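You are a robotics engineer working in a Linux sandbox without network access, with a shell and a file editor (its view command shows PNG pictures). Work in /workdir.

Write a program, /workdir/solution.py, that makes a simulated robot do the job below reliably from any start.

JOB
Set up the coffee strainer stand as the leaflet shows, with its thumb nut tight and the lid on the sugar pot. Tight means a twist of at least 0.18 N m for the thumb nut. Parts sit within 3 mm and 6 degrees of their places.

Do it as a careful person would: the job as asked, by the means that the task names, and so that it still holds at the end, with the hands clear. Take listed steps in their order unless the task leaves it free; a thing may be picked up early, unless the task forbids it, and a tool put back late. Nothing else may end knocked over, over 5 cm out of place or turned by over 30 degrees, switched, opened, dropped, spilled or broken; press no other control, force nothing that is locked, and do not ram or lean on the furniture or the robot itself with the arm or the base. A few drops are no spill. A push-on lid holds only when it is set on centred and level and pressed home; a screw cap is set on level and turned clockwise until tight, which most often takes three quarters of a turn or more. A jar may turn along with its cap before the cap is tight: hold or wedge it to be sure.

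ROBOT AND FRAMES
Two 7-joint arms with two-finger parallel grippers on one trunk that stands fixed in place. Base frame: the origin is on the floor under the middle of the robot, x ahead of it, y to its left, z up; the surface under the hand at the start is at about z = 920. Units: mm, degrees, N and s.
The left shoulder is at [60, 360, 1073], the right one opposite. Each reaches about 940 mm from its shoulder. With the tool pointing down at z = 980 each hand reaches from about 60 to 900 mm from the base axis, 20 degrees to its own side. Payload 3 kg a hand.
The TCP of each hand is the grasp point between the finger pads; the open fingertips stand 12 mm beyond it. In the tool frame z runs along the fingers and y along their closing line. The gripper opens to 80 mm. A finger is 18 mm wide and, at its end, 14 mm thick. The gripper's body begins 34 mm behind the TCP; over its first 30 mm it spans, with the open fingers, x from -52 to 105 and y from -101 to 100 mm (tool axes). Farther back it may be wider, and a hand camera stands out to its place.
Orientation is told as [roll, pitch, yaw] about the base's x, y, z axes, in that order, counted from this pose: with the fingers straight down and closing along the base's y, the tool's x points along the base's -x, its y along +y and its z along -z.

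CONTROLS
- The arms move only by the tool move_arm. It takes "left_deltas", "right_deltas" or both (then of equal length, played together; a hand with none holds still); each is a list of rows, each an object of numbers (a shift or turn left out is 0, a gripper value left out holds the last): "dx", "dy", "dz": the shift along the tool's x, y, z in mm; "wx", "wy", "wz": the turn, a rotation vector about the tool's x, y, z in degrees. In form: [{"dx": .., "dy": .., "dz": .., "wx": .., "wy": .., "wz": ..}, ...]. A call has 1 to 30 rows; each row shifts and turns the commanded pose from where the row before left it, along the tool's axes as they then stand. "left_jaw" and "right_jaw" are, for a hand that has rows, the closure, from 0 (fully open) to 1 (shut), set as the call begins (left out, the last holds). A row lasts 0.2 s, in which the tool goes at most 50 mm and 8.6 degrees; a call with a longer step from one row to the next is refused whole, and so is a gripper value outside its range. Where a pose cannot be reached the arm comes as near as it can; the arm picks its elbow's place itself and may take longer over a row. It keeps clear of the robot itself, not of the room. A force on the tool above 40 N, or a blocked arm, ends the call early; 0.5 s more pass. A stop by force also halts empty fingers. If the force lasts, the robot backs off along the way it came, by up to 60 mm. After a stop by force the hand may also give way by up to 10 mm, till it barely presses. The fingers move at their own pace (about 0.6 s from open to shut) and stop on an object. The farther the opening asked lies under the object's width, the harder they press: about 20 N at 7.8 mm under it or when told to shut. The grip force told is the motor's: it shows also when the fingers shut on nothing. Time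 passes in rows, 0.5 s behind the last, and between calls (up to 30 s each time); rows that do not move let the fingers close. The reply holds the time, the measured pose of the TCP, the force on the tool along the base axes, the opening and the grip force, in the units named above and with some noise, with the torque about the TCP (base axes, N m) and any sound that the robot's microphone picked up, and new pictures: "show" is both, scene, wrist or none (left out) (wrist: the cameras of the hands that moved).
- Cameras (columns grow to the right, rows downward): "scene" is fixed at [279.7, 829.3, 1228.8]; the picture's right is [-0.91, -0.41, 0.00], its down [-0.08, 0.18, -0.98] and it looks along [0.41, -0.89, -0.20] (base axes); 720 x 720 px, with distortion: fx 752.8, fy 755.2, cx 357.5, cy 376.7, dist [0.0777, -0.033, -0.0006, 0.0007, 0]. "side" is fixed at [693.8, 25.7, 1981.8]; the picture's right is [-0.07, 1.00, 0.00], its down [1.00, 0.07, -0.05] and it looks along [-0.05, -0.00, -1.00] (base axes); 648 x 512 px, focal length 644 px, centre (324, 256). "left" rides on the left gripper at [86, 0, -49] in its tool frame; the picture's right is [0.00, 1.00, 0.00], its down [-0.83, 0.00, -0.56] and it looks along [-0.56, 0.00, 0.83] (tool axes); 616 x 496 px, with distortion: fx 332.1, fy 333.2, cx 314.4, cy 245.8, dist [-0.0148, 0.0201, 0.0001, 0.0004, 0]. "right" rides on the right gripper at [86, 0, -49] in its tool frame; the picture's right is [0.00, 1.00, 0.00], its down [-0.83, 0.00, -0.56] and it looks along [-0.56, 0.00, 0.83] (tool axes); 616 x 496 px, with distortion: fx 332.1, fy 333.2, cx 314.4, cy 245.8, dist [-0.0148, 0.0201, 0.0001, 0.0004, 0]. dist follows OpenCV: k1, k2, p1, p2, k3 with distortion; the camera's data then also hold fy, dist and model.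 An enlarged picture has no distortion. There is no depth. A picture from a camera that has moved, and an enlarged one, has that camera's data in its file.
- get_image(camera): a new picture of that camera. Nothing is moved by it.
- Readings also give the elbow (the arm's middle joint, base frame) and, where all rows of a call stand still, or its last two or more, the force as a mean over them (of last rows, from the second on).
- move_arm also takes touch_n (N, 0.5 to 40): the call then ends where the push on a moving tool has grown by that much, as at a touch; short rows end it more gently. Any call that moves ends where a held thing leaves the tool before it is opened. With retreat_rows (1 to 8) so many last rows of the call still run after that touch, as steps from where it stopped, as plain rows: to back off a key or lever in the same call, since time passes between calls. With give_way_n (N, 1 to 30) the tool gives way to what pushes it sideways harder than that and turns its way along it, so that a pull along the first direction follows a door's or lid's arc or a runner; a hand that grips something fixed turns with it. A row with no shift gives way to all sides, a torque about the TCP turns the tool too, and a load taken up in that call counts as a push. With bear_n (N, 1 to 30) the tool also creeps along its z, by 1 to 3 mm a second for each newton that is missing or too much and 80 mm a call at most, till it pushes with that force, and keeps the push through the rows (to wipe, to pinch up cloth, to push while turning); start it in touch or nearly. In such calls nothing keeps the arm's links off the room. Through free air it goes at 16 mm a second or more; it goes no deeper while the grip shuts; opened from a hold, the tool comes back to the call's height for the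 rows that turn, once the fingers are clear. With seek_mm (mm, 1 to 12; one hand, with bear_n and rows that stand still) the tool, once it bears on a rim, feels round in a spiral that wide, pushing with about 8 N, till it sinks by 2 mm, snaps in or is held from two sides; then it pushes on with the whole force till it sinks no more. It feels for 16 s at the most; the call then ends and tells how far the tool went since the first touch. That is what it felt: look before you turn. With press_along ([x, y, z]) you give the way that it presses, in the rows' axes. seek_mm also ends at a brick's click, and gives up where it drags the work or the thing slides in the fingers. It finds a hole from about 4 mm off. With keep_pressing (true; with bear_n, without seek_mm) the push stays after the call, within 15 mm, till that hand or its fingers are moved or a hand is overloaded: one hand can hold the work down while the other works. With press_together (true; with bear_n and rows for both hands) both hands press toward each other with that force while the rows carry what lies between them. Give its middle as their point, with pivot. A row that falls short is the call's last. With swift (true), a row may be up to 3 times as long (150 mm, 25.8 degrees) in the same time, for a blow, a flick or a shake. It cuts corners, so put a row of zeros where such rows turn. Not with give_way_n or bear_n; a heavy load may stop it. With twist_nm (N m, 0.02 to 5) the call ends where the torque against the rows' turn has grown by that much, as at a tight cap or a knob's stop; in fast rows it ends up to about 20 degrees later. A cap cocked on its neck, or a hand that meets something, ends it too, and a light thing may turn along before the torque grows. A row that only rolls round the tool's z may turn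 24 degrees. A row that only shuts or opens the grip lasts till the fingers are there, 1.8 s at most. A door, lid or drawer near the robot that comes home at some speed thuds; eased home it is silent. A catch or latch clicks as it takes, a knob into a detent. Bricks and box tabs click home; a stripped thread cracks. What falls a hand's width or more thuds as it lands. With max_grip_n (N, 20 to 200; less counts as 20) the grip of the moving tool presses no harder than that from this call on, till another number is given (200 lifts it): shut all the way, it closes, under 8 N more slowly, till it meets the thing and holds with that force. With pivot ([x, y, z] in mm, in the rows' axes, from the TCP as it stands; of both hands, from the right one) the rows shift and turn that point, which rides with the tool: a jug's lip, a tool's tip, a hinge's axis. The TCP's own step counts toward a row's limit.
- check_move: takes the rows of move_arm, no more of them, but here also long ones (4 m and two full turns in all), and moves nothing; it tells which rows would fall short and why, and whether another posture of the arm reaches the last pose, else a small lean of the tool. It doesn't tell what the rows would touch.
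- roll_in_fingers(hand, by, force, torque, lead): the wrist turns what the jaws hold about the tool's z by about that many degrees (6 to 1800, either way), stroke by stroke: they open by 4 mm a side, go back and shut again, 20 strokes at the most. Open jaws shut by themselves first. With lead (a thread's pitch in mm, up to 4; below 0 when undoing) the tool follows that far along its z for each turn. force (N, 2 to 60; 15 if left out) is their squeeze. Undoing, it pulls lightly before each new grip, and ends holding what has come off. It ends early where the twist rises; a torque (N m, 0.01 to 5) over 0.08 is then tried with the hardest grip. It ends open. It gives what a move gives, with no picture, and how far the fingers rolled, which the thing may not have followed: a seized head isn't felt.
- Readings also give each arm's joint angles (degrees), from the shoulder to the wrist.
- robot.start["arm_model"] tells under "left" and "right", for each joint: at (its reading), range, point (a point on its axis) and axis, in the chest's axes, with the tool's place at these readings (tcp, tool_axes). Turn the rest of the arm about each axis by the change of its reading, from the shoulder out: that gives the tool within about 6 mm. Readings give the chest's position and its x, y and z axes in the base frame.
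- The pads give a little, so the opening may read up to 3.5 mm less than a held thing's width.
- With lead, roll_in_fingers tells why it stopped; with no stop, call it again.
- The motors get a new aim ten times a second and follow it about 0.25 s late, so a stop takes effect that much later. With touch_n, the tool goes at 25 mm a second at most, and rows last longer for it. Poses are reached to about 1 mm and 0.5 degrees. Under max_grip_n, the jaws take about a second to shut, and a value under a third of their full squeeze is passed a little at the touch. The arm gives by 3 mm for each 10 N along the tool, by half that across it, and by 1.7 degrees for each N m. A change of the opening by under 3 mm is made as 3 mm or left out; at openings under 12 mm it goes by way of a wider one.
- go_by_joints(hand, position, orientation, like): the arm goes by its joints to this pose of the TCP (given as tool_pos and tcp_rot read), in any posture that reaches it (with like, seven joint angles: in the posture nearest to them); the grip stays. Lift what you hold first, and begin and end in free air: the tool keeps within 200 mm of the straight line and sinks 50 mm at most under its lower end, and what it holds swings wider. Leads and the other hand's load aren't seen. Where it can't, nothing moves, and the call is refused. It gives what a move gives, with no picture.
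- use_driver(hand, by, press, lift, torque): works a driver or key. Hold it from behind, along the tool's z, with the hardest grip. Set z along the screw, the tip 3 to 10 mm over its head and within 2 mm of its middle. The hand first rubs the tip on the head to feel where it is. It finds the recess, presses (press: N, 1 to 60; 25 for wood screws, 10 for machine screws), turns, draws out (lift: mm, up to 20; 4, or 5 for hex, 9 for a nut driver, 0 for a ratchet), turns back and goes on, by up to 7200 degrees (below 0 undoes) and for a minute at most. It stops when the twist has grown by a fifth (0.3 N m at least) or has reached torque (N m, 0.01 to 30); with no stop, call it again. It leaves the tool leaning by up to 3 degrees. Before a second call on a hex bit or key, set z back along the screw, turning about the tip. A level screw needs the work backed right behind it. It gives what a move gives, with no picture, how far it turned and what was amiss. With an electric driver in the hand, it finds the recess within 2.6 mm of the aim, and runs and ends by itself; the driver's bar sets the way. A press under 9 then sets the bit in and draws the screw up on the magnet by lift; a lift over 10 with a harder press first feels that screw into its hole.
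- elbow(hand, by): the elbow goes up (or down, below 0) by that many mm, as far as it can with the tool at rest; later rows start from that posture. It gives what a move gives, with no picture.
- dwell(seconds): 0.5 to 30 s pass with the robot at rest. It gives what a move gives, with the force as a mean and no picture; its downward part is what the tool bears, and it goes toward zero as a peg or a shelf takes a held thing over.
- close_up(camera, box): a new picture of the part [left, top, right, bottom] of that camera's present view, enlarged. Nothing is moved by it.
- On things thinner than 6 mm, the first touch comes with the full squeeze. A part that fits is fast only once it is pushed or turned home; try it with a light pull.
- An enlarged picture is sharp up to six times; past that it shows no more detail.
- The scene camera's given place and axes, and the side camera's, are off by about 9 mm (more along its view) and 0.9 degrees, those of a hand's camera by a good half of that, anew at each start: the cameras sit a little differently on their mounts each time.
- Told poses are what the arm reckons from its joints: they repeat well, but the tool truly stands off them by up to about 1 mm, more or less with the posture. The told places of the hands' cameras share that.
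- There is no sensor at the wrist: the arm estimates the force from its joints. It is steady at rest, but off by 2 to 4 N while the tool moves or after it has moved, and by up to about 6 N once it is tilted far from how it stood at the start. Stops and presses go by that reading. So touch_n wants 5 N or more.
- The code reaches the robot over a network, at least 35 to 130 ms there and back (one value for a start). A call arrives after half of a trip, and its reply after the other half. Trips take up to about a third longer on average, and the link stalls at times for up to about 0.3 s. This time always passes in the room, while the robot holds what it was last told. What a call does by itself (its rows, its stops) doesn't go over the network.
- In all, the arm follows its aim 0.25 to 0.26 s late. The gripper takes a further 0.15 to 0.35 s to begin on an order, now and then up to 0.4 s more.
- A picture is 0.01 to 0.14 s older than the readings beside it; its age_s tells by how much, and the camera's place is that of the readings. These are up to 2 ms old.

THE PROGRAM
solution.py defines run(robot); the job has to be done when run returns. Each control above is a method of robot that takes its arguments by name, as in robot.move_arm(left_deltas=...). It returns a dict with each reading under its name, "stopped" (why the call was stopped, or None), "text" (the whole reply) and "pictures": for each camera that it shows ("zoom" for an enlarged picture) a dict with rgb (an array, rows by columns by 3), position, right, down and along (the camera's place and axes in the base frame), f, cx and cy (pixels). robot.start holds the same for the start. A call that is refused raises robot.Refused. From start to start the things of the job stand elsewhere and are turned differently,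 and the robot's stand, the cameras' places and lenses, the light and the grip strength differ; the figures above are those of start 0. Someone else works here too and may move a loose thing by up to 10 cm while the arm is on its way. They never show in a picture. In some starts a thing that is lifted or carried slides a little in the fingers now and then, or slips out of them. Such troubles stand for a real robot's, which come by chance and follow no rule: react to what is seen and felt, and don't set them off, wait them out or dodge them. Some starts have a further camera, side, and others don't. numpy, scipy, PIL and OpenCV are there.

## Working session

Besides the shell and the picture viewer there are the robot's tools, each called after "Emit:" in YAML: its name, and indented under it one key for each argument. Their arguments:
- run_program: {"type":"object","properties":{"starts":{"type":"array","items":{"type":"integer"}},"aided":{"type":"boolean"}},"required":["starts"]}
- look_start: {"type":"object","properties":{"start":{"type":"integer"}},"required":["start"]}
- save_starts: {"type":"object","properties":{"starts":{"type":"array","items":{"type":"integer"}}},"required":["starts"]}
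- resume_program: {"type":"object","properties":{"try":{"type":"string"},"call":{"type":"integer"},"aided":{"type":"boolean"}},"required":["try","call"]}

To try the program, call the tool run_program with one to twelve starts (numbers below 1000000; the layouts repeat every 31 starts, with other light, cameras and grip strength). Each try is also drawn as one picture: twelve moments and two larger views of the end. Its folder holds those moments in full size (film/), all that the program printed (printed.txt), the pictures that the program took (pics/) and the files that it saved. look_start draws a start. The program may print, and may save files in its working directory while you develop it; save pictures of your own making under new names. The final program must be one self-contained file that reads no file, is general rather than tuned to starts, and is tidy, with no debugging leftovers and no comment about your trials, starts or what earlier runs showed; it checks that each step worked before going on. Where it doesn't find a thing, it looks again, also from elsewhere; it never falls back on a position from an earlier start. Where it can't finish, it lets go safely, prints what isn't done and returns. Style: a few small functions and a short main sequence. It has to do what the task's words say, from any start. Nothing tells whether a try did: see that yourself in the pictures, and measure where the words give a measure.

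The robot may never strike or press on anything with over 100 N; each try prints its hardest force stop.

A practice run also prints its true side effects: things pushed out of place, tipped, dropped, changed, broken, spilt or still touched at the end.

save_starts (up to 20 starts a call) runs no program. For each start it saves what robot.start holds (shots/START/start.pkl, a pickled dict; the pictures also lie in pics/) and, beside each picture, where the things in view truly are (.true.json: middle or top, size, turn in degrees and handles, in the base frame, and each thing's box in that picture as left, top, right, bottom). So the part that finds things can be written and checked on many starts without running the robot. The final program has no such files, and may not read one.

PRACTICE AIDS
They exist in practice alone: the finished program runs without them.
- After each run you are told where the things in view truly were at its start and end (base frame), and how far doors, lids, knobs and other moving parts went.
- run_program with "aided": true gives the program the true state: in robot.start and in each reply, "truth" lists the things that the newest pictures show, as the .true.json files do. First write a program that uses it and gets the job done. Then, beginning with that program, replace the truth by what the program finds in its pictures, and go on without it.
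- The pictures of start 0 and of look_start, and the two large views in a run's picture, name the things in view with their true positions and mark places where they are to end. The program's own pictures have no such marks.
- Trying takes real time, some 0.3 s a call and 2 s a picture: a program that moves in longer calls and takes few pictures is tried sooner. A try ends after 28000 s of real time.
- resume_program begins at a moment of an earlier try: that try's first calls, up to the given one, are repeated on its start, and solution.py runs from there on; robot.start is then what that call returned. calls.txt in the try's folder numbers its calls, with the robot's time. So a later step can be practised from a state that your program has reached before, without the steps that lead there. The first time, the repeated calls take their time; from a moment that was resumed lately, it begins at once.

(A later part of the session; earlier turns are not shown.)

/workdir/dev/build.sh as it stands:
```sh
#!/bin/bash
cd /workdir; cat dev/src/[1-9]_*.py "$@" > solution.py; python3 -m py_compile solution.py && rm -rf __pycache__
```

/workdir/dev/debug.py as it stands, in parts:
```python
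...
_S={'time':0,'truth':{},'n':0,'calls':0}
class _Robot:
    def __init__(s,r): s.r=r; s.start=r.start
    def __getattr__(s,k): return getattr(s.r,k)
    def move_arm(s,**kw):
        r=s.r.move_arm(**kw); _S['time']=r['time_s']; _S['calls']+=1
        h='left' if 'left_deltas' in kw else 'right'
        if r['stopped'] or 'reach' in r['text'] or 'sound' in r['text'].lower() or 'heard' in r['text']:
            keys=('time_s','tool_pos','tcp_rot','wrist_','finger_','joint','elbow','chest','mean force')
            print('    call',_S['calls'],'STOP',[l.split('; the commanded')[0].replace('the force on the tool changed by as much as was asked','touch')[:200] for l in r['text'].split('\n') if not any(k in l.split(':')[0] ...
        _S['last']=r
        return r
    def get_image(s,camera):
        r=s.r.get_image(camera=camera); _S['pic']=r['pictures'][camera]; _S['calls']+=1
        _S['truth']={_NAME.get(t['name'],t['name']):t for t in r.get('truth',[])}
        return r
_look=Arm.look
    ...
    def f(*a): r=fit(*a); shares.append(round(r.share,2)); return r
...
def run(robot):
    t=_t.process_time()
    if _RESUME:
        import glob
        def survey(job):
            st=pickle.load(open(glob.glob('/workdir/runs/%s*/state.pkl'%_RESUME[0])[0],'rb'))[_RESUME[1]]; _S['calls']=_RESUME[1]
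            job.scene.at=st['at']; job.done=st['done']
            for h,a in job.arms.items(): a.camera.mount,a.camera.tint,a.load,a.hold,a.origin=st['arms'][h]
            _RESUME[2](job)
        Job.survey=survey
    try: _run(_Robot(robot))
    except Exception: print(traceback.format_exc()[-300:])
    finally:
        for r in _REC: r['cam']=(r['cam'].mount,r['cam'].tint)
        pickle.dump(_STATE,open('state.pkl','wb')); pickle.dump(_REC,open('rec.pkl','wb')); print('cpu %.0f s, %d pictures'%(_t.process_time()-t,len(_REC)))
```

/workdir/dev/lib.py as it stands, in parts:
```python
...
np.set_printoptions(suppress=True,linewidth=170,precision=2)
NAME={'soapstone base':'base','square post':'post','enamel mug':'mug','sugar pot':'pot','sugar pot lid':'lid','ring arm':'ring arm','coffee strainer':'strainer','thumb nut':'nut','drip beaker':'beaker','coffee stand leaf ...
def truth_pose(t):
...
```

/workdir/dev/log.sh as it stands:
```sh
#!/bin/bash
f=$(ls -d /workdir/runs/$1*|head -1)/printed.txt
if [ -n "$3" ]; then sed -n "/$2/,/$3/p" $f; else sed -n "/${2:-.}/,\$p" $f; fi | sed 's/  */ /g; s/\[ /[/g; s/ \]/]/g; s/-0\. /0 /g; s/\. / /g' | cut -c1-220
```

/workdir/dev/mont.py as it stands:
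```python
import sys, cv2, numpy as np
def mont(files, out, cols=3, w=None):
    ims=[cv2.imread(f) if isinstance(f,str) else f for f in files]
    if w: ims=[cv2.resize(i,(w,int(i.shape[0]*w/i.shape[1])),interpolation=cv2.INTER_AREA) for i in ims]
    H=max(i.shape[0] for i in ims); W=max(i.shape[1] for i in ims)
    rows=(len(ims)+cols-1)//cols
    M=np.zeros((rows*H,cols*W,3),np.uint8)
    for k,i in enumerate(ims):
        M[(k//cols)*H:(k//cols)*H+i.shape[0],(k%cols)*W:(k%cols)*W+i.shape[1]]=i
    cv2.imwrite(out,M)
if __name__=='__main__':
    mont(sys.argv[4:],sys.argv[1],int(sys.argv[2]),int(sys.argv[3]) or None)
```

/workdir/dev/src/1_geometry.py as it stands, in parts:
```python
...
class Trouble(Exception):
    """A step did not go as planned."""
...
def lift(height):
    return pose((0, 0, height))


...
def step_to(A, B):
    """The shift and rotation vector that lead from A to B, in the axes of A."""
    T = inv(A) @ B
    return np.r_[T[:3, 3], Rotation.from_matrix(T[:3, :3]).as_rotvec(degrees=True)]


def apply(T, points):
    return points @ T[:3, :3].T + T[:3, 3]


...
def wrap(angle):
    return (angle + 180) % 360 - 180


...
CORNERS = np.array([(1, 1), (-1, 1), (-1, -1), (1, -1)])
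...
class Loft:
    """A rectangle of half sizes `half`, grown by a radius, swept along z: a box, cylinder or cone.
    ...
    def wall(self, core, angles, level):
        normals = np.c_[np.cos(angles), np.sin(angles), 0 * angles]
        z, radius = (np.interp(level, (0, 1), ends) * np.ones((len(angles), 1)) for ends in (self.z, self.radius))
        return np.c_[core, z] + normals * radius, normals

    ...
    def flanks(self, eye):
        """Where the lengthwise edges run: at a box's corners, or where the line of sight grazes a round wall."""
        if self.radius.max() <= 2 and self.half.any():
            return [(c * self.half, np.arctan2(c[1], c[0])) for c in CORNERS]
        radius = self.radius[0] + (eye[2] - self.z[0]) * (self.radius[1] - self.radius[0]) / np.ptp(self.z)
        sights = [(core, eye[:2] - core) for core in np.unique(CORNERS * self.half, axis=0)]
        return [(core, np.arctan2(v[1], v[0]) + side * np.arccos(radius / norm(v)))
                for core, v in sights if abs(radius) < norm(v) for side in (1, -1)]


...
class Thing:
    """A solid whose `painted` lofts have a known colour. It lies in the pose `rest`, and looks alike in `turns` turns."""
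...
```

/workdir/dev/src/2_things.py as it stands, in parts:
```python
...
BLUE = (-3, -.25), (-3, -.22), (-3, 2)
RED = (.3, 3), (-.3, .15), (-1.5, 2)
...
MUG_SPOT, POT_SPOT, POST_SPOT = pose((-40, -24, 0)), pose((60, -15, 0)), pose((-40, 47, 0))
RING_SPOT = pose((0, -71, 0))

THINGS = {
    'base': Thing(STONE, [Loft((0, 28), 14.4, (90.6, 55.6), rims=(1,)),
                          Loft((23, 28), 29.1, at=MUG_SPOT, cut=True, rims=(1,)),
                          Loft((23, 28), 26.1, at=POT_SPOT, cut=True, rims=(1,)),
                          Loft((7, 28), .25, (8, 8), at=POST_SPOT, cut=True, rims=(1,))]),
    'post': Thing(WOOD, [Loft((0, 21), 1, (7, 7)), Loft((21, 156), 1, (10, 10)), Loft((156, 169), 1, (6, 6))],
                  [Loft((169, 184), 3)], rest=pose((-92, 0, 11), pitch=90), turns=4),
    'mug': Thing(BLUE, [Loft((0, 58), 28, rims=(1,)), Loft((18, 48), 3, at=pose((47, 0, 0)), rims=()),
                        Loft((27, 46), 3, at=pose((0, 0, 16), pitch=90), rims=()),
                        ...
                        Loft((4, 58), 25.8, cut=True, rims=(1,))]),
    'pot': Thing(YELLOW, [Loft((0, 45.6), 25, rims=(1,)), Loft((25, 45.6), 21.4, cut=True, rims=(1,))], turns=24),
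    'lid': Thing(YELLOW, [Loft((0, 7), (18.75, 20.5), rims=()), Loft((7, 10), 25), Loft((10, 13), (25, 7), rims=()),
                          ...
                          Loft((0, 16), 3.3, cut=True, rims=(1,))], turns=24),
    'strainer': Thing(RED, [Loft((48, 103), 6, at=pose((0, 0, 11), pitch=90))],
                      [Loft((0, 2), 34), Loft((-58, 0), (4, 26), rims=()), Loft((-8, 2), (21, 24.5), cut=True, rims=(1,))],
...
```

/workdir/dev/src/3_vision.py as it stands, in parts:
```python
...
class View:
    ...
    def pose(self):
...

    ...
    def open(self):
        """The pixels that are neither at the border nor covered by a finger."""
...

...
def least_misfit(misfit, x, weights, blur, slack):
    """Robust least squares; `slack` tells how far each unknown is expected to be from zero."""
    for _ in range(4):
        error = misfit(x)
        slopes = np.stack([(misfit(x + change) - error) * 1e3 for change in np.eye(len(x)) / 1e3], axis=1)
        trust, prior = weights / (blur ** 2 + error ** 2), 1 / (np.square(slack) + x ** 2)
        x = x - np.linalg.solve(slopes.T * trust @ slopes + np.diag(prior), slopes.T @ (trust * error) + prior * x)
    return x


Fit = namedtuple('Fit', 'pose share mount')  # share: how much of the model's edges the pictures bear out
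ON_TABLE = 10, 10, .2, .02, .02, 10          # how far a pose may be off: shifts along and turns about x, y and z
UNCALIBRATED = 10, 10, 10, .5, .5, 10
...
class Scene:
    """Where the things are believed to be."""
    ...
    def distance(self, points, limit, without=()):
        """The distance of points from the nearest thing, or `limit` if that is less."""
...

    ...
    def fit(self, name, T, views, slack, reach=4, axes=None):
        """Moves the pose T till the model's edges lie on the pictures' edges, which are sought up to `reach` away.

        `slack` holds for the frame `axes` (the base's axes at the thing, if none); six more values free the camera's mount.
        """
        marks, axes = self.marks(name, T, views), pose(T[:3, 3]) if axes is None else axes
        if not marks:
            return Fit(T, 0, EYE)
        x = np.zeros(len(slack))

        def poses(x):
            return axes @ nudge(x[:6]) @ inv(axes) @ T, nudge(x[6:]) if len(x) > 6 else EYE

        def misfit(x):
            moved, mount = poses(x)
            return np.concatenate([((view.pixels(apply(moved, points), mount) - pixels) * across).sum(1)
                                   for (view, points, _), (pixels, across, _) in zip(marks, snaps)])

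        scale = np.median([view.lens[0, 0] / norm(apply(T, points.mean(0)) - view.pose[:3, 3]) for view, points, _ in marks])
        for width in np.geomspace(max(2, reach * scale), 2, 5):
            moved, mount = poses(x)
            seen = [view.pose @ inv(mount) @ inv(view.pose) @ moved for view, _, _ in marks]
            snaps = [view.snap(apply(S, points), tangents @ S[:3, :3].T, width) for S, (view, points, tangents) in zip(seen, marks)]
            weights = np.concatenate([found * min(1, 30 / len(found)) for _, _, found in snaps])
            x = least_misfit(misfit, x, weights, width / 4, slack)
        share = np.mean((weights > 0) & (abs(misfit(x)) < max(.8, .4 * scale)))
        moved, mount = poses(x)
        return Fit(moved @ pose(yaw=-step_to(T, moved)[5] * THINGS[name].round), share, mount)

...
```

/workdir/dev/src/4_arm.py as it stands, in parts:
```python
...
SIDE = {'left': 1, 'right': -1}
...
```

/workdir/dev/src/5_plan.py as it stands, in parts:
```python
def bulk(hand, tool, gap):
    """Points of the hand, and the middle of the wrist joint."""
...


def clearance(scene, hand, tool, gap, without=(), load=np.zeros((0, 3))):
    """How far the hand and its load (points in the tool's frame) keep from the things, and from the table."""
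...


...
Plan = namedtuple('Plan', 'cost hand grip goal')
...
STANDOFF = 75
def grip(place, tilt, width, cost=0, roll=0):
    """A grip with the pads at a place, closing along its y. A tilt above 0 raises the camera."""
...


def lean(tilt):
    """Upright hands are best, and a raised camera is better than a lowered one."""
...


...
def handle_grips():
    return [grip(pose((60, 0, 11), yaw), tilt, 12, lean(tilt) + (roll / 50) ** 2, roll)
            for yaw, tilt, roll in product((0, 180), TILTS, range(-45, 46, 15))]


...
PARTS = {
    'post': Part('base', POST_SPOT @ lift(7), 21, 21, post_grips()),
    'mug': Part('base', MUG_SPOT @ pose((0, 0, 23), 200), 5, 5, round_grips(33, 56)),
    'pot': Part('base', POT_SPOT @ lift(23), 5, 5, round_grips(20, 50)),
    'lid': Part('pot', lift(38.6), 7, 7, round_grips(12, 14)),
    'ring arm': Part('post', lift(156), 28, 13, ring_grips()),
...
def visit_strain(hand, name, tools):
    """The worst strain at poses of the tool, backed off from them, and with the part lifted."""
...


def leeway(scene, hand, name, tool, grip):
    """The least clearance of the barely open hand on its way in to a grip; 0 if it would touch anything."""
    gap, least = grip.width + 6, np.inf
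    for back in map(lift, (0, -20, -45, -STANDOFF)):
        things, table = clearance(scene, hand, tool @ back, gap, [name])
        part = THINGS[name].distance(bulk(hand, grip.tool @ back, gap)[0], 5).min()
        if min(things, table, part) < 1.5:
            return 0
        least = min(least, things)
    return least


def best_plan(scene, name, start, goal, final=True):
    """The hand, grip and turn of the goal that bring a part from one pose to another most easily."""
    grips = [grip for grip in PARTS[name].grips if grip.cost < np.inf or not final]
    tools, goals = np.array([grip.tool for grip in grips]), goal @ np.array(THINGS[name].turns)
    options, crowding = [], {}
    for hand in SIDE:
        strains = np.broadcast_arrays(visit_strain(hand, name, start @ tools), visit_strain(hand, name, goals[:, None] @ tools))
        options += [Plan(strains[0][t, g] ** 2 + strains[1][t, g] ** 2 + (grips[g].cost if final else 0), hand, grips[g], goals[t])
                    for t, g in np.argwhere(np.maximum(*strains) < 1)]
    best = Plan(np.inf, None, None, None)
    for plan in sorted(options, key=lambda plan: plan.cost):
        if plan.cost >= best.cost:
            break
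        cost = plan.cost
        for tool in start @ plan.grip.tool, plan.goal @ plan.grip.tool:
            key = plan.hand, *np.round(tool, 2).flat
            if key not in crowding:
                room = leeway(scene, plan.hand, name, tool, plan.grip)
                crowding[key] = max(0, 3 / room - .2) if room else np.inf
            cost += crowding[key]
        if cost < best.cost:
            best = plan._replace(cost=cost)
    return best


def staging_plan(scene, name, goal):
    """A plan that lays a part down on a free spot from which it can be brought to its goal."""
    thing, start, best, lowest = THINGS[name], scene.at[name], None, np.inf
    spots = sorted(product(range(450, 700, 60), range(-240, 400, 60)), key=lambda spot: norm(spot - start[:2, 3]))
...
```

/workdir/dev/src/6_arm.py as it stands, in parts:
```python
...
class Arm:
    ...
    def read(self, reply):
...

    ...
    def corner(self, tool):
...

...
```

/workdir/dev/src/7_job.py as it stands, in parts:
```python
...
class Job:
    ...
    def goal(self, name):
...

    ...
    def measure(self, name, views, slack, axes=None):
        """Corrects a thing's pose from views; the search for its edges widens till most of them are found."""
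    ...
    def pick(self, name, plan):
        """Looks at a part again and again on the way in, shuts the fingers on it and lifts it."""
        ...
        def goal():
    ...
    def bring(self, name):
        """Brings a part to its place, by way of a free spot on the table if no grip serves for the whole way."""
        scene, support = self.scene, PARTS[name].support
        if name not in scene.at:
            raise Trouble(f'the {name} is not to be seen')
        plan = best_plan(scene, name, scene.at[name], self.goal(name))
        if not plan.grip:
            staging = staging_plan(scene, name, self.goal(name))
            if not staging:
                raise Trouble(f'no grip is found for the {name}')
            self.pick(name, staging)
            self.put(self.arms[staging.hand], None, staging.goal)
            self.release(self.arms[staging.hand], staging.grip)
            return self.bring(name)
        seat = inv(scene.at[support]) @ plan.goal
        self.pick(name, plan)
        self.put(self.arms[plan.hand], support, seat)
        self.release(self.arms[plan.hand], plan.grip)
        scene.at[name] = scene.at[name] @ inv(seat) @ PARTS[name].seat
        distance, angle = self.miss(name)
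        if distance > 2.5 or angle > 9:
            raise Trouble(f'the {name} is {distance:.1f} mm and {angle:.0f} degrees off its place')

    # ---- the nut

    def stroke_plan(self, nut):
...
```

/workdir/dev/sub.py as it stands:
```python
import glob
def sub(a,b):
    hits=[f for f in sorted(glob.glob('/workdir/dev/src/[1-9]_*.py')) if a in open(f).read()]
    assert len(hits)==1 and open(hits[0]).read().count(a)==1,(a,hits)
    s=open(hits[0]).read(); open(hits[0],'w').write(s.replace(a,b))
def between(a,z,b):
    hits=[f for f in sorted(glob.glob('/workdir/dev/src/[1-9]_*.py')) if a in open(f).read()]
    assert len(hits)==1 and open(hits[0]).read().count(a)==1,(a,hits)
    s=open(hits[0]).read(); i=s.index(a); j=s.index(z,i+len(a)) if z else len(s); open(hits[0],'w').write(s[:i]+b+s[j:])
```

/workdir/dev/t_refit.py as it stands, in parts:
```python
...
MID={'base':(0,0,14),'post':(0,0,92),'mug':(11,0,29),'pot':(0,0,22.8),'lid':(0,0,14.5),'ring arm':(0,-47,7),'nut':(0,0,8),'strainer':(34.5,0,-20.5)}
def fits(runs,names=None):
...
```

```bash
cd /workdir; cat > dev/t_eval.py <<'E'
exec(open('/workdir/dev/t_refit.py').read())
def evaluate(runs,names=None,perturb=0,verbose=False):
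    rows=[]; rng=np.random.default_rng(0)
    for run,i,r,v,s,n,T,N,slack,axes in fits(runs,names):
        t=r['truth'].get(n)
        if not t or norm(apply(N,np.array(MID[n],float))-t['centre'])>10: continue
        j=Job.__new__(Job); j.scene=s; j.done=[]; sh=[]; f=Scene.fit
        def g(*a): x=f(s,*a); sh.append(x); return x
        s.fit=g; s.at[n]=T
        if perturb: a=rng.uniform(0,7); s.at[n]=pose((perturb*np.cos(a),perturb*np.sin(a),0))@T
        try: j.measure(n,[v],slack,axes); share=[x.share for x in sh if x.pose is s.at[n]][0]
        except Trouble: share=max(x.share for x in sh)
        del s.fit
        M=s.at[n]; tilt=np.degrees(np.arccos(M[2,2]))
        rows.append((run+r['hand'],n,i,share,apply(M,np.array(MID[n],float))-t['centre'],tilt-t['tilt'],axes is not None))
    off={k:np.median([r[4] for r in rows if r[0]==k],axis=0) for k in {r[0] for r in rows}}
    for n in MID:
      for held in (0,1):
        R=[r for r in rows if r[1]==n and r[6]==held]
        if R:
            E=np.array([r[4]-off[r[0]] for r in R]); S=np.array([r[3] for r in R])
            print('%-8s %s n=%3d share %.2f min %.2f | xy rms %.2f max %.1f | z mean %.2f sd %.2f max %.1f | tilt rms %.1f'%(n,'HF'[1-held],len(R),S.mean(),S.min(),np.sqrt((E[:,:2]**2).sum(1).mean()),norm(E[:,:2],axis=1).max(),E[:,2].mean(),E[:,2].std(),abs(E[:,2]).max(),np.sqrt(np.mean([r[5]**2 for r in R]))))
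    if verbose:
        for r in rows:
            if norm(r[4]-off[r[0]])>2.5 or r[3]<.55: print(r[:3],round(r[3],2),r[4]-off[r[0]])
if __name__=='__main__': evaluate(sys.argv[1].split(','),perturb=float(sys.argv[2]) if len(sys.argv)>2 else 0,verbose=len(sys.argv)>3)
E
time python3 dev/t_eval.py 019,020,023
PYTHONPATH=dev python3 - <<'E'
from sub import *
sub("""        trust, prior = weights / (blur ** 2 + error ** 2), 1 / (np.square(slack) + x ** 2)
""","""        trust, prior = weights / (blur ** 2 + error ** 2), 1 / np.square(slack)
""")
sub("min(1, 30 / len(found))","min(1, 12 / len(found))")
sub("x = least_misfit(misfit, x, weights, width / 4, slack)","x = least_misfit(misfit, x, weights, max(width / 4, .2 * scale), slack)")
sub("max(.8, .4 * scale)","max(.8, .5 * scale)")
between("        if self.radius.max() <= 2 and self.half.any():","        radius = self.radius[0]","")
sub("""        return [(core, np.arctan2(v[1], v[0]) + side * np.arccos(radius / norm(v)))
                for core, v in sights if abs(radius) < norm(v) for side in (1, -1)]
""","""        grazes = [(core, np.arctan2(v[1], v[0]) + side * np.arccos(radius / norm(v)))
                  for core, v in sights if abs(radius) < norm(v) for side in (1, -1)]
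        if not self.half.any():
            return grazes
        corners = [(c * self.half, np.arctan2(c[1], c[0])) for c in CORNERS
                   if radius <= 2 and np.all(c * eye[:2] > self.half + radius)]
        return corners + [(core, angle) for core, angle in grazes if np.all(core * (np.cos(angle), np.sin(angle)) >= 0)]
""")
sub('''"""Where the lengthwise edges run: at a box's corners, or where the line of sight grazes a round wall."""''','''"""Where the lengthwise edges run: where the line of sight grazes the wall, and at a box's near corner."""''')
between("    'mug': Thing(","    'pot': Thing(","""    'mug': Thing(BLUE, [Loft((0, 58), 28, rims=(1,)), Loft((20, 46), 3.2, at=pose((47.5, 0, 0)), rims=()),
                        Loft((27, 43), 3.2, at=pose((0, 0, 16), pitch=90), rims=()),
                        Loft((27, 43), 3.2, at=pose((0, 0, 50), pitch=90), rims=()),
                        Loft((4, 58), 25.8, cut=True, rims=(1,))]),
""")
between("    'strainer': Thing(","    'beaker'","""    'strainer': Thing(RED, [Loft((49, 101), 6, at=HANDLE, rims=()), Loft((101, 103), (6, 4), at=HANDLE, rims=(1,))],
                      [Loft((0, 2), 34), Loft((-58, 0), (4, 26), rims=()), Loft((-8, 2), (21, 24.5), cut=True, rims=(1,))],
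                      rest=lift(70)),
""")
sub("RING_SPOT = pose((0, -71, 0))","RING_SPOT, HANDLE = pose((0, -71, 0)), pose((0, 0, 11), pitch=90)")
E
time python3 dev/t_eval.py 019,020,023 0 v
```

```text
base     F n= 38 share 0.90 min 0.70 | xy rms 0.72 max 1.2 | z mean -0.01 sd 0.32 max 1.0 | tilt rms 0.1
post     F n= 36 share 0.90 min 0.72 | xy rms 0.96 max 2.1 | z mean 0.56 sd 1.00 max 2.4 | tilt rms 0.6
post     H n= 24 share 0.98 min 0.94 | xy rms 1.13 max 2.1 | z mean 0.39 sd 0.53 max 1.7 | tilt rms 1.0
mug      F n= 19 share 0.80 min 0.72 | xy rms 0.94 max 1.6 | z mean -0.15 sd 0.61 max 2.1 | tilt rms 0.3
mug      H n= 13 share 0.69 min 0.58 | xy rms 1.13 max 1.6 | z mean 0.16 sd 0.42 max 1.0 | tilt rms 0.4
pot      F n= 26 share 0.90 min 0.78 | xy rms 0.50 max 0.8 | z mean -0.21 sd 0.53 max 1.2 | tilt rms 0.1
pot      H n= 12 share 0.82 min 0.67 | xy rms 0.65 max 0.9 | z mean 0.33 sd 0.32 max 0.9 | tilt rms 0.5
lid      F n= 15 share 0.90 min 0.79 | xy rms 0.49 max 0.8 | z mean 1.00 sd 0.49 max 1.6 | tilt rms 0.1
lid      H n= 14 share 0.81 min 0.68 | xy rms 0.62 max 1.1 | z mean -0.21 sd 0.32 max 0.5 | tilt rms 0.5
ring arm F n= 17 share 0.82 min 0.65 | xy rms 1.06 max 2.0 | z mean -0.44 sd 0.98 max 1.8 | tilt rms 0.8
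ring arm H n= 10 share 0.78 min 0.69 | xy rms 1.32 max 2.6 | z mean -0.06 sd 1.96 max 4.6 | tilt rms 1.1
nut      F n=  6 share 0.88 min 0.80 | xy rms 1.21 max 2.4 | z mean 0.05 sd 0.54 max 1.1 | tilt rms 0.5
nut      H n=  4 share 0.91 min 0.86 | xy rms 1.53 max 2.0 | z mean -0.27 sd 0.24 max 0.6 | tilt rms 1.5
strainer F n= 10 share 0.82 min 0.60 | xy rms 1.62 max 3.3 | z mean -0.87 sd 0.67 max 1.9 | tilt rms 0.2
strainer H n=  8 share 0.84 min 0.69 | xy rms 1.51 max 2.6 | z mean -0.54 sd 0.43 max 1.4 | tilt rms 0.6
base     F n= 38 share 0.91 min 0.76 | xy rms 0.75 max 1.3 | z mean 0.08 sd 0.34 max 1.1 | tilt rms 0.1
post     F n= 36 share 0.89 min 0.40 | xy rms 1.22 max 3.5 | z mean 0.49 sd 1.04 max 2.3 | tilt rms 0.6
post     H n= 24 share 0.99 min 0.91 | xy rms 1.34 max 2.1 | z mean 0.24 sd 0.61 max 1.9 | tilt rms 0.7
mug      F n= 19 share 0.79 min 0.71 | xy rms 0.95 max 1.6 | z mean 0.05 sd 0.67 max 2.3 | tilt rms 0.3
mug      H n= 13 share 0.74 min 0.62 | xy rms 1.48 max 2.3 | z mean 0.16 sd 0.49 max 1.2 | tilt rms 0.7
pot      F n= 26 share 0.92 min 0.77 | xy rms 0.55 max 0.9 | z mean -0.15 sd 0.73 max 2.3 | tilt rms 0.1
pot      H n= 12 share 0.88 min 0.73 | xy rms 0.78 max 1.6 | z mean 0.30 sd 0.28 max 0.8 | tilt rms 0.5
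lid      F n= 15 share 0.92 min 0.84 | xy rms 0.45 max 0.6 | z mean 0.91 sd 0.51 max 1.7 | tilt rms 0.1
lid      H n= 14 share 0.82 min 0.68 | xy rms 0.67 max 1.0 | z mean -0.27 sd 0.41 max 1.2 | tilt rms 0.5
ring arm F n= 17 share 0.83 min 0.68 | xy rms 1.20 max 2.6 | z mean -0.27 sd 0.91 max 1.6 | tilt rms 0.8
ring arm H n= 10 share 0.80 min 0.72 | xy rms 1.16 max 2.1 | z mean 0.36 sd 1.20 max 2.4 | tilt rms 1.2
nut      F n=  6 share 0.94 min 0.89 | xy rms 1.11 max 2.1 | z mean -0.10 sd 0.19 max 0.5 | tilt rms 0.7
nut      H n=  4 share 0.92 min 0.80 | xy rms 1.36 max 1.9 | z mean -0.02 sd 0.41 max 0.6 | tilt rms 0.9
strainer F n= 10 share 0.87 min 0.62 | xy rms 1.03 max 2.5 | z mean -0.47 sd 0.63 max 1.7 | tilt rms 0.4
strainer H n=  8 share 0.89 min 0.76 | xy rms 0.86 max 1.6 | z mean -0.51 sd 0.36 max 1.2 | tilt rms 0.4
('019_start33left', 'post', 55) 0.4 [-2.76 -1.14  2.07]
('019_start33left', 'ring arm', 59) 0.82 [-2.13 -0.17 -2.37]
('023_start34left', 'post', 22) 0.87 [-0.14 -3.53  2.33]
('023_start35left', 'post', 28) 0.96 [-0.37 -2.44  1.  ]
('023_start35left', 'mug', 29) 0.82 [0.88 0.95 2.28]
('023_start35right', 'strainer', 78) 0.83 [-0.5   2.49 -1.68]
('023_start35right', 'ring arm', 81) 0.68 [-0.55  2.54 -0.14]
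real	0m13.863s
user	0m14.939s
sys	0m0.467s

real	0m14.678s
user	0m15.832s
sys	0m0.452s
```

```bash
cd /workdir; cat dev/t_plan.py; PYTHONPATH=dev python3 - <<'E'
from sub import *
between("def leeway(",None,'''def leeway(scene, hand, name, tool, grip):
    """The least clearance of the barely open hand on its way in to a grip; 0 if it would touch anything."""
    gap, least = grip.width + 6, np.inf
    for back in map(lift, (0, -20, -45, -STANDOFF)):
        things, table = clearance(scene, hand, tool @ back, gap, [name])
        if min(things, table + 1) < 1.5 or THINGS[name].distance(bulk(hand, grip.tool @ back, gap)[0], 5).min() < 1.5:
            return 0
        least = min(least, things)
    return least


class Planner:
    """Finds the easiest way to move one part in the scene as it stands."""

    def __init__(self, scene, name):
        self.scene, self.name, self.known = scene, name, {}

    def crowding(self, hand, place, grip):
        """What it costs that things stand near the hand while it grips the part at a place."""
        tool = place @ grip.tool
        key = hand, *np.round(tool, 2).flat
        if key not in self.known:
            room = leeway(self.scene, hand, self.name, tool, grip)
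            self.known[key] = max(0, 3 / room - .2) if room else np.inf
        return self.known[key]

    def direct(self, start, goal, final=True):
        """The hand, grip and turn of the goal that bring the part from one pose to another."""
        grips = [grip for grip in PARTS[self.name].grips if grip.cost < np.inf or not final]
        tools, goals = np.array([grip.tool for grip in grips]), goal @ np.array(THINGS[self.name].turns)
        options, best = [], Plan(np.inf, None, None, None)
        for hand in SIDE:
            take, put = (visit_strain(hand, self.name, places @ tools) for places in (start, goals[:, None]))
            options += [Plan(take[g] ** 2 + put[t, g] ** 2 + (grips[g].cost if final else 0), hand, grips[g], goals[t])
                        for t, g in np.argwhere(np.maximum(take, put) < 1)]
        for plan in sorted(options, key=lambda plan: plan.cost):
            cost = plan.cost
            for place in start, plan.goal:
                cost += self.crowding(plan.hand, place, plan.grip) if cost < best.cost else 0
            if cost < best.cost:
                best = plan._replace(cost=cost)
        return best

    def staged(self, start, goal):
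        """A plan that lays the part down on a free spot from which it can be brought to its goal."""
        scene, thing, best = self.scene, THINGS[self.name], Plan(np.inf, None, None, None)
        spots = sorted(product(range(450, 700, 60), range(-240, 400, 60)), key=lambda spot: norm(spot - start[:2, 3]))
        for spot, yaw in product(spots, [0] if thing.round else range(0, 360, 30)):
            stage = pose((*spot, scene.table), yaw) @ thing.rest
            if best.cost > 3 and scene.distance(apply(stage, thing.skin), 30, [self.name]).min() >= 30:
                plan = self.direct(start, stage, final=False)
                cost = plan.cost + (self.direct(stage, goal).cost if plan.cost < best.cost else 0)
                if cost < best.cost:
                    best = plan._replace(cost=cost)
        return best


''')
between("        plan = best_plan(scene, name","            self.pick(name, staging)","""        planner = Planner(scene, name)
        plan = planner.direct(scene.at[name], self.goal(name))
        if not plan.grip:
            staging = planner.staged(scene.at[name], self.goal(name))
            if not staging.grip:
                raise Trouble(f'no grip is found for the {name}')
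""")
sub("""    return [grip(pose((60, 0, 11), yaw), tilt, 12, lean(tilt) + (roll / 50) ** 2, roll)
""","""    \"\"\"The camera measures the strainer best from the side of its rim.\"\"\"
    return [grip(pose((60, 0, 11), yaw), tilt, 12, lean(tilt) + (roll / 50) ** 2 + yaw / 180, roll)
""")
sub("""            raise Trouble(f'the {name} is {distance:.1f} mm and {angle:.0f} degrees off its place')
""","""            raise Trouble(f'the {name} is {distance:.1f} mm and {angle:.0f} degrees off its place')
        if name in ('post', 'mug', 'pot', 'lid'):  # their seats tell more exactly how they stand than one picture does
            scene.at[name] = self.goal(name) @ pose(yaw=step_to(self.goal(name), scene.at[name])[5])
""")
sub("ON_TABLE = 10, 10, .2, .02, .02, 10 ","ON_TABLE = 10, 10, .3, .02, .02, 10 ")
E
python3 - <<'E'
exec(open('/workdir/dev/lib.py').read())
for g in PARTS['strainer'].grips[:1]+PARTS['strainer'].grips[49:50]: print(g.tool@np.array([86,0,-49,1]),g.cost)
E
```

```text
exec(open('/workdir/dev/lib.py').read())
def layout(i):
    T={}
    for f in glob.glob(f'/workdir/shots/{i}/pics/*.true.json'):
        for t in json.load(open(f))['things']: n,P=truth_pose(t); T[n]=P
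    for f in glob.glob(f'/workdir/runs/016_start{i+31}/survey.pkl'):
        for t in pickle.load(open(f,'rb'))[1].values(): n,P=truth_pose(t); T[n]=P
    if 'leaflet' not in T: T['leaflet']=T['base']@pose((0,135,0))
    if 'beaker' not in T: T['beaker']=T['strainer']@lift(-70)
    return T
if __name__=='__main__':
  for i in (map(int,sys.argv[1].split(',')) if len(sys.argv)>1 else range(31)):
    class Rb: start=pickle.load(open(f'shots/{i}/start.pkl','rb'))
    job=Job(Rb); sc=job.scene; sc.at.update(layout(i)); out='%2d'%i; t=time.time()
    for n in PARTS:
        p=best_plan(sc,n,sc.at[n],job.goal(n)); out+=' |'+n[:4]
        if not p.grip:
            s=staging_plan(sc,n,job.goal(n))
            if s: out+=' STAGE %s%.1f'%(s.hand[0],s.cost); sc.at[n]=s.goal; p=best_plan(sc,n,sc.at[n],job.goal(n))
        if p.grip: a=angles(p.hand,p.goal@p.grip.tool); out+=' %s%.1f %d/%d'%(p.hand[0],p.cost,round(a[0]),round(a[1]))+('/%d'%round(a[2]) if abs(a[2])>1 else '')
        else: out+=' NONE'
        sc.at[n]=job.goal(n)
        if n=='nut':
            try: r=job.stroke_plan(pose(sc.at[n][:3,3])@lift(-6)); out+=' |str %s %d %d'%(r[0][0],round(angles(r[0],r[1].tool)[1]),r[3])
            except Trouble: out+=' |NO STROKE'
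    print(out,'%.0fs'%(time.time()-t),flush=True)
[-26.    37.48  48.48   1.  ] 0.81
[146.   -37.48  48.48   1.  ] 1.81
```

```bash
cd /workdir; python3 - <<'E'
s=open('dev/t_plan.py').read()
s=s.replace("class Rb: start=","class Rb: Refused=None; start=").replace("p=best_plan(sc,n,sc.at[n],job.goal(n)); out","P=Planner(sc,n); p=P.direct(sc.at[n],job.goal(n)); out").replace("s=staging_plan(sc,n,job.goal(n))","s=P.staged(sc.at[n],job.goal(n))").replace("if s: out","if s.grip: out").replace("p=best_plan(sc,n,sc.at[n],job.goal(n))","p=P.direct(sc.at[n],job.goal(n))")
open('dev/t_plan.py','w').write(s)
E
dev/build.sh dev/debug.py; python3 dev/t_plan.py | cut -c1-200
```

```text
 0 |post STAGE r0.6 r0.1 83/-50 |mug l0.2 -137/25 |pot r0.0 38/0 |lid r0.3 158/15 |ring r0.8 173/35 |nut l0.3 -172/15 |str l 0 180 |stra r1.3 -82/43/21 8s
 1 |post l0.2 -90/-50 |mug l0.8 -10/0 |pot l0.2 -165/25 |lid r0.3 165/15 |ring l0.6 -180/25 |nut l0.5 -180/25 |str l -15 90 |stra r1.4 -71/30/35 5s
 2 |post l0.5 -92/-60 |mug l0.1 -132/15 |pot r0.1 43/0 |lid r0.3 163/15 |ring l0.5 -182/25 |nut l0.5 -182/25 |str l -15 90 |stra r1.1 -77/43/21 5s
 3 |post l0.2 -93/-60 |mug l0.3 -13/0 |pot l0.1 -93/0 |lid r0.3 162/15 |ring l0.3 -183/15 |nut l0.4 -168/25 |str l 0 180 |stra r1.6 87/0/-15 6s
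 4 |post l1.5 -89/-60 |mug l0.1 -129/15 |pot r0.3 46/-15 |lid r0.3 181/15 |ring l0.9 -179/35 |nut l0.6 -179/35 |str l -15 90 |stra r1.1 -74/43/21 7s
 5 |post l0.6 -92/-60 |mug l0.1 -132/15 |pot l0.1 -152/15 |lid l0.3 -182/15 |ring l0.7 -182/25 |nut l0.9 -167/35 |str l -15 120 |stra r2.3 88/0/-30 4s
 6 |post r1.7 -11/-50 |mug l0.1 -141/15 |pot r0.1 184/15 |lid r0.3 184/15 |ring l0.6 -191/25 |nut l0.6 -176/35 |str l -15 90 |stra r1.9 87/-13/-31 4s
 7 |post l0.1 -83/-50 |mug l0.1 -123/15 |pot r0.2 97/0 |lid r0.3 172/15 |ring l0.8 -173/35 |nut l0.4 -188/25 |str l -15 120 |stra r1.0 -64/30/35 4s
 8 |post STAGE l2.3 l2.2 -1/-45 |mug l0.3 -11/-15 |pot l0.4 -166/25 |lid r1.0 194/35 |ring l1.4 -181/35 |nut l0.8 -181/35 |str l 45 60 |stra l1.5 -99/-13/31 3s
 9 |post STAGE l0.8 l0.3 -92/-60 |mug r0.7 63/-15 |pot l0.1 -152/15 |lid r0.3 163/15 |ring l0.8 -2/-15 |nut l0.4 -182/25 |str l -15 120 |stra r1.1 -77/43/21 8s
10 |post l1.3 -93/-60 |mug l0.1 -133/15 |pot l0.2 -168/25 |lid l0.4 -183/15 |ring l0.8 -183/25 |nut l0.6 -168/35 |str l -30 90 |stra r1.5 -66/38/39 5s
11 |post l0.4 -85/-60 |mug l0.3 -5/-15 |pot l0.2 -160/25 |lid r0.3 170/15 |ring r0.7 185/35 |nut l0.5 -175/25 |str l -15 120 |stra r1.0 -70/43/21 6s
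12 |post r1.5 6/-50 |mug l0.3 -4/-15 |pot r0.4 36/-15 |lid r0.4 171/25 |ring l1.5 -174/35 |nut l0.7 -189/35 |str l -30 90 |stra r1.0 -69/43/21 4s
13 |post STAGE r0.5 l0.5 -97/-60 |mug l0.1 -137/15 |pot r0.0 38/0 |lid r0.2 98/0 |ring l0.7 -7/-15 |nut l0.4 -187/25 |str l -15 120 |stra r1.3 83/0/-15 6s
14 |post STAGE l1.1 l0.9 -99/-60 |mug l0.1 -139/15 |pot r0.2 186/15 |lid l0.3 -174/15 |ring l0.7 -9/-15 |nut l0.4 -174/25 |str l -15 120 |stra r2.0 81/0/-30 5s
15 |post STAGE l0.8 l0.6 -93/-50 |mug l0.1 -133/15 |pot r0.3 192/15 |lid l0.3 -183/15 |ring l0.4 -183/25 |nut l0.5 -183/25 |str l -15 90 |stra l1.3 -97/-14/16 6s
16 |post r0.4 90/-50 |mug l0.6 -10/0 |pot l0.1 -150/15 |lid l0.3 -180/15 |ring l0.4 -180/25 |nut NONE |str l 0 180 |stra r1.1 -75/43/21 12s
17 |post l0.4 -85/-60 |mug l0.3 -5/-15 |pot l0.2 -160/25 |lid r0.4 185/25 |ring l1.2 -175/15 |nut l0.5 -175/25 |str l -15 120 |stra r1.3 -66/30/35 3s
18 |post r1.2 92/-60 |mug l0.1 -128/15 |pot r0.2 47/0 |lid r0.3 167/15 |ring l0.6 -178/25 |nut l0.5 -178/25 |str l -15 90 |stra r1.2 -69/30/35 6s
19 |post r2.1 74/-60 |mug l0.1 -146/15 |pot l0.1 -166/15 |lid r0.4 194/15 |ring l0.7 -196/15 |nut l0.5 -181/25 |str l -15 90 |stra r2.3 74/0/-30 4s
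20 |post l0.7 -95/-60 |mug l0.1 -135/15 |pot r0.2 190/15 |lid l0.3 -170/15 |ring l0.4 -185/15 |nut l0.3 -170/25 |str l 0 180 |stra l2.1 -95/-30 5s
21 |post l0.5 -94/-60 |mug l0.4 -14/0 |pot r0.0 101/0 |lid l0.3 -184/15 |ring l0.3 -184/15 |nut l0.3 -184/15 |str l 0 180 |stra r1.3 86/0/-15 8s
22 |post l0.4 -91/-60 |mug l0.1 -131/15 |pot l0.1 -151/15 |lid r0.3 179/15 |ring l0.6 -1/-15 |nut l0.4 -181/25 |str l -15 120 |stra r1.7 89/0/-15 5s
23 |post l0.9 -83/-60 |mug l0.1 -123/15 |pot r0.2 52/0 |lid r0.3 172/15 |ring l0.4 -173/25 |nut l0.4 -188/25 |str l -15 120 |stra r1.0 -64/30/35 6s
24 |post l0.4 -91/-60 |mug l0.1 -131/15 |pot r0.0 44/0 |lid r0.2 -1/0 |ring l0.4 -181/25 |nut l0.3 -181/25 |str l -15 120 |stra r1.0 -76/43/21 6s
25 |post l0.9 -77/-60 |mug l0.3 3/-15 |pot r0.3 43/-15 |lid r0.3 178/15 |ring STAGE l2.4 l0.8 -167/25 |nut l0.5 -182/25 |str l -15 90 |stra r1.7 103/0/-30 5s
26 |post l0.4 -89/-60 |mug l0.1 -129/15 |pot r0.2 46/0 |lid r0.3 166/15 |ring l0.8 1/-15 |nut l0.4 -179/25 |str l -15 120 |stra r1.2 -74/43/21 6s
27 |post l0.3 -87/-60 |mug l0.1 -127/15 |pot r0.1 48/0 |lid r0.3 168/15 |ring l0.4 -177/25 |nut l0.3 -177/25 |str l 0 180 |stra r1.0 -72/43/21 6s
28 |post NONE |mug l0.3 -32/-15 |pot r0.6 188/35 |lid l0.4 -172/25 |ring l1.7 -187/35 |nut l0.8 -187/35 |str l -30 90 |stra r3.2 94/-11/-46 36s
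29 |post l0.5 -89/-60 |mug l0.1 -129/15 |pot r0.0 46/0 |lid r0.3 1/0 |ring l0.4 -179/15 |nut l0.3 -179/25 |str l 0 180 |stra r1.2 91/0/-15 6s
30 |post l0.7 -84/-60 |mug l0.4 -124/15 |pot r0.3 36/-15 |lid r0.4 171/25 |ring l1.4 -174/35 |nut l0.6 -189/35 |str l -30 90 |stra r1.3 -65/30/35 4s
```

```bash
cd /workdir; python3 - <<'E'
s=open('/workdir/dev/debug.py').read()
s=s.replace("class _Robot:","""import builtins as _b
_LOG=[]; _ALL={}
def print(*a): _LOG.append(' '.join(map(str,a)))
def _verdict():
    if 'base' not in _ALL: return ''
    b=_ALL['base']; B=pose((*b['centre'][:2],920),b['yaw']); out=[]
    want={'post':((-40,47,99),None),'mug':((-50.8,-27.9,52),200),'pot':((60,-15,45.8),None),'lid':((60,-15,76.1),None),'ring arm':((-40,0,170),0),'nut':((-40,47,185),None),'strainer':((-5.5,-24,156.5),0)}
    for n,(p,y) in want.items():
        t=_ALL.get(n)
        if t: out.append('%s %s t%d%s'%(n[:4],np.round(apply(inv(B),np.array(t['centre']))-p).astype(int).tolist(),t['tilt'],'' if y is None else ' y%d'%wrap(t['yaw']-b['yaw']-y)))
    return ' | '.join(out).replace(', ',',')
class _Robot:""")
s=s.replace("""for t in r.get('truth',[])}
""","""for t in r.get('truth',[])}; _ALL.update(_S['truth'])
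""")
s=s.replace("print('cpu %.0f s, %d pictures'%(_t.process_time()-t,len(_REC)))","""open('log.txt','w').write('\\n'.join(_LOG)+'\\n')
        _b.print('\\n'.join(l.strip()[:150] for l in _LOG if '!!' in l or 'left the tool' in l or 'Error' in l or l.startswith(('Not','The nut','Trouble: ref')) or 'ound' in l and 'STOP' in l)[-1200:]); _b.print(_verdict(),'cpu %.0f s, %d pictures'%(_t.process_time()-t,len(_REC)))""")
s=s.replace("traceback.format_exc()[-300:]","*traceback.format_exc()[-900:].split('\\n')")
s=s.replace("except Exception: print(*traceback.format_exc()[-900:].split('\\n'))","except Exception: _b.print(traceback.format_exc()[-900:])")
s=s.replace("r=s.r.move_arm(**kw);","r=_call(s.r,kw);")
s=s.replace("class _Robot:","""def _call(r,kw):
    try: return r.move_arm(**kw)
    except r.Refused as e: print('  !! refused',e); raise
class _Robot:""")
open('/workdir/dev/debug.py','w').write(s)
E
sed -i 's/printed.txt/log.txt/' dev/log.sh; dev/build.sh dev/debug.py
```

```text
(no output)
```

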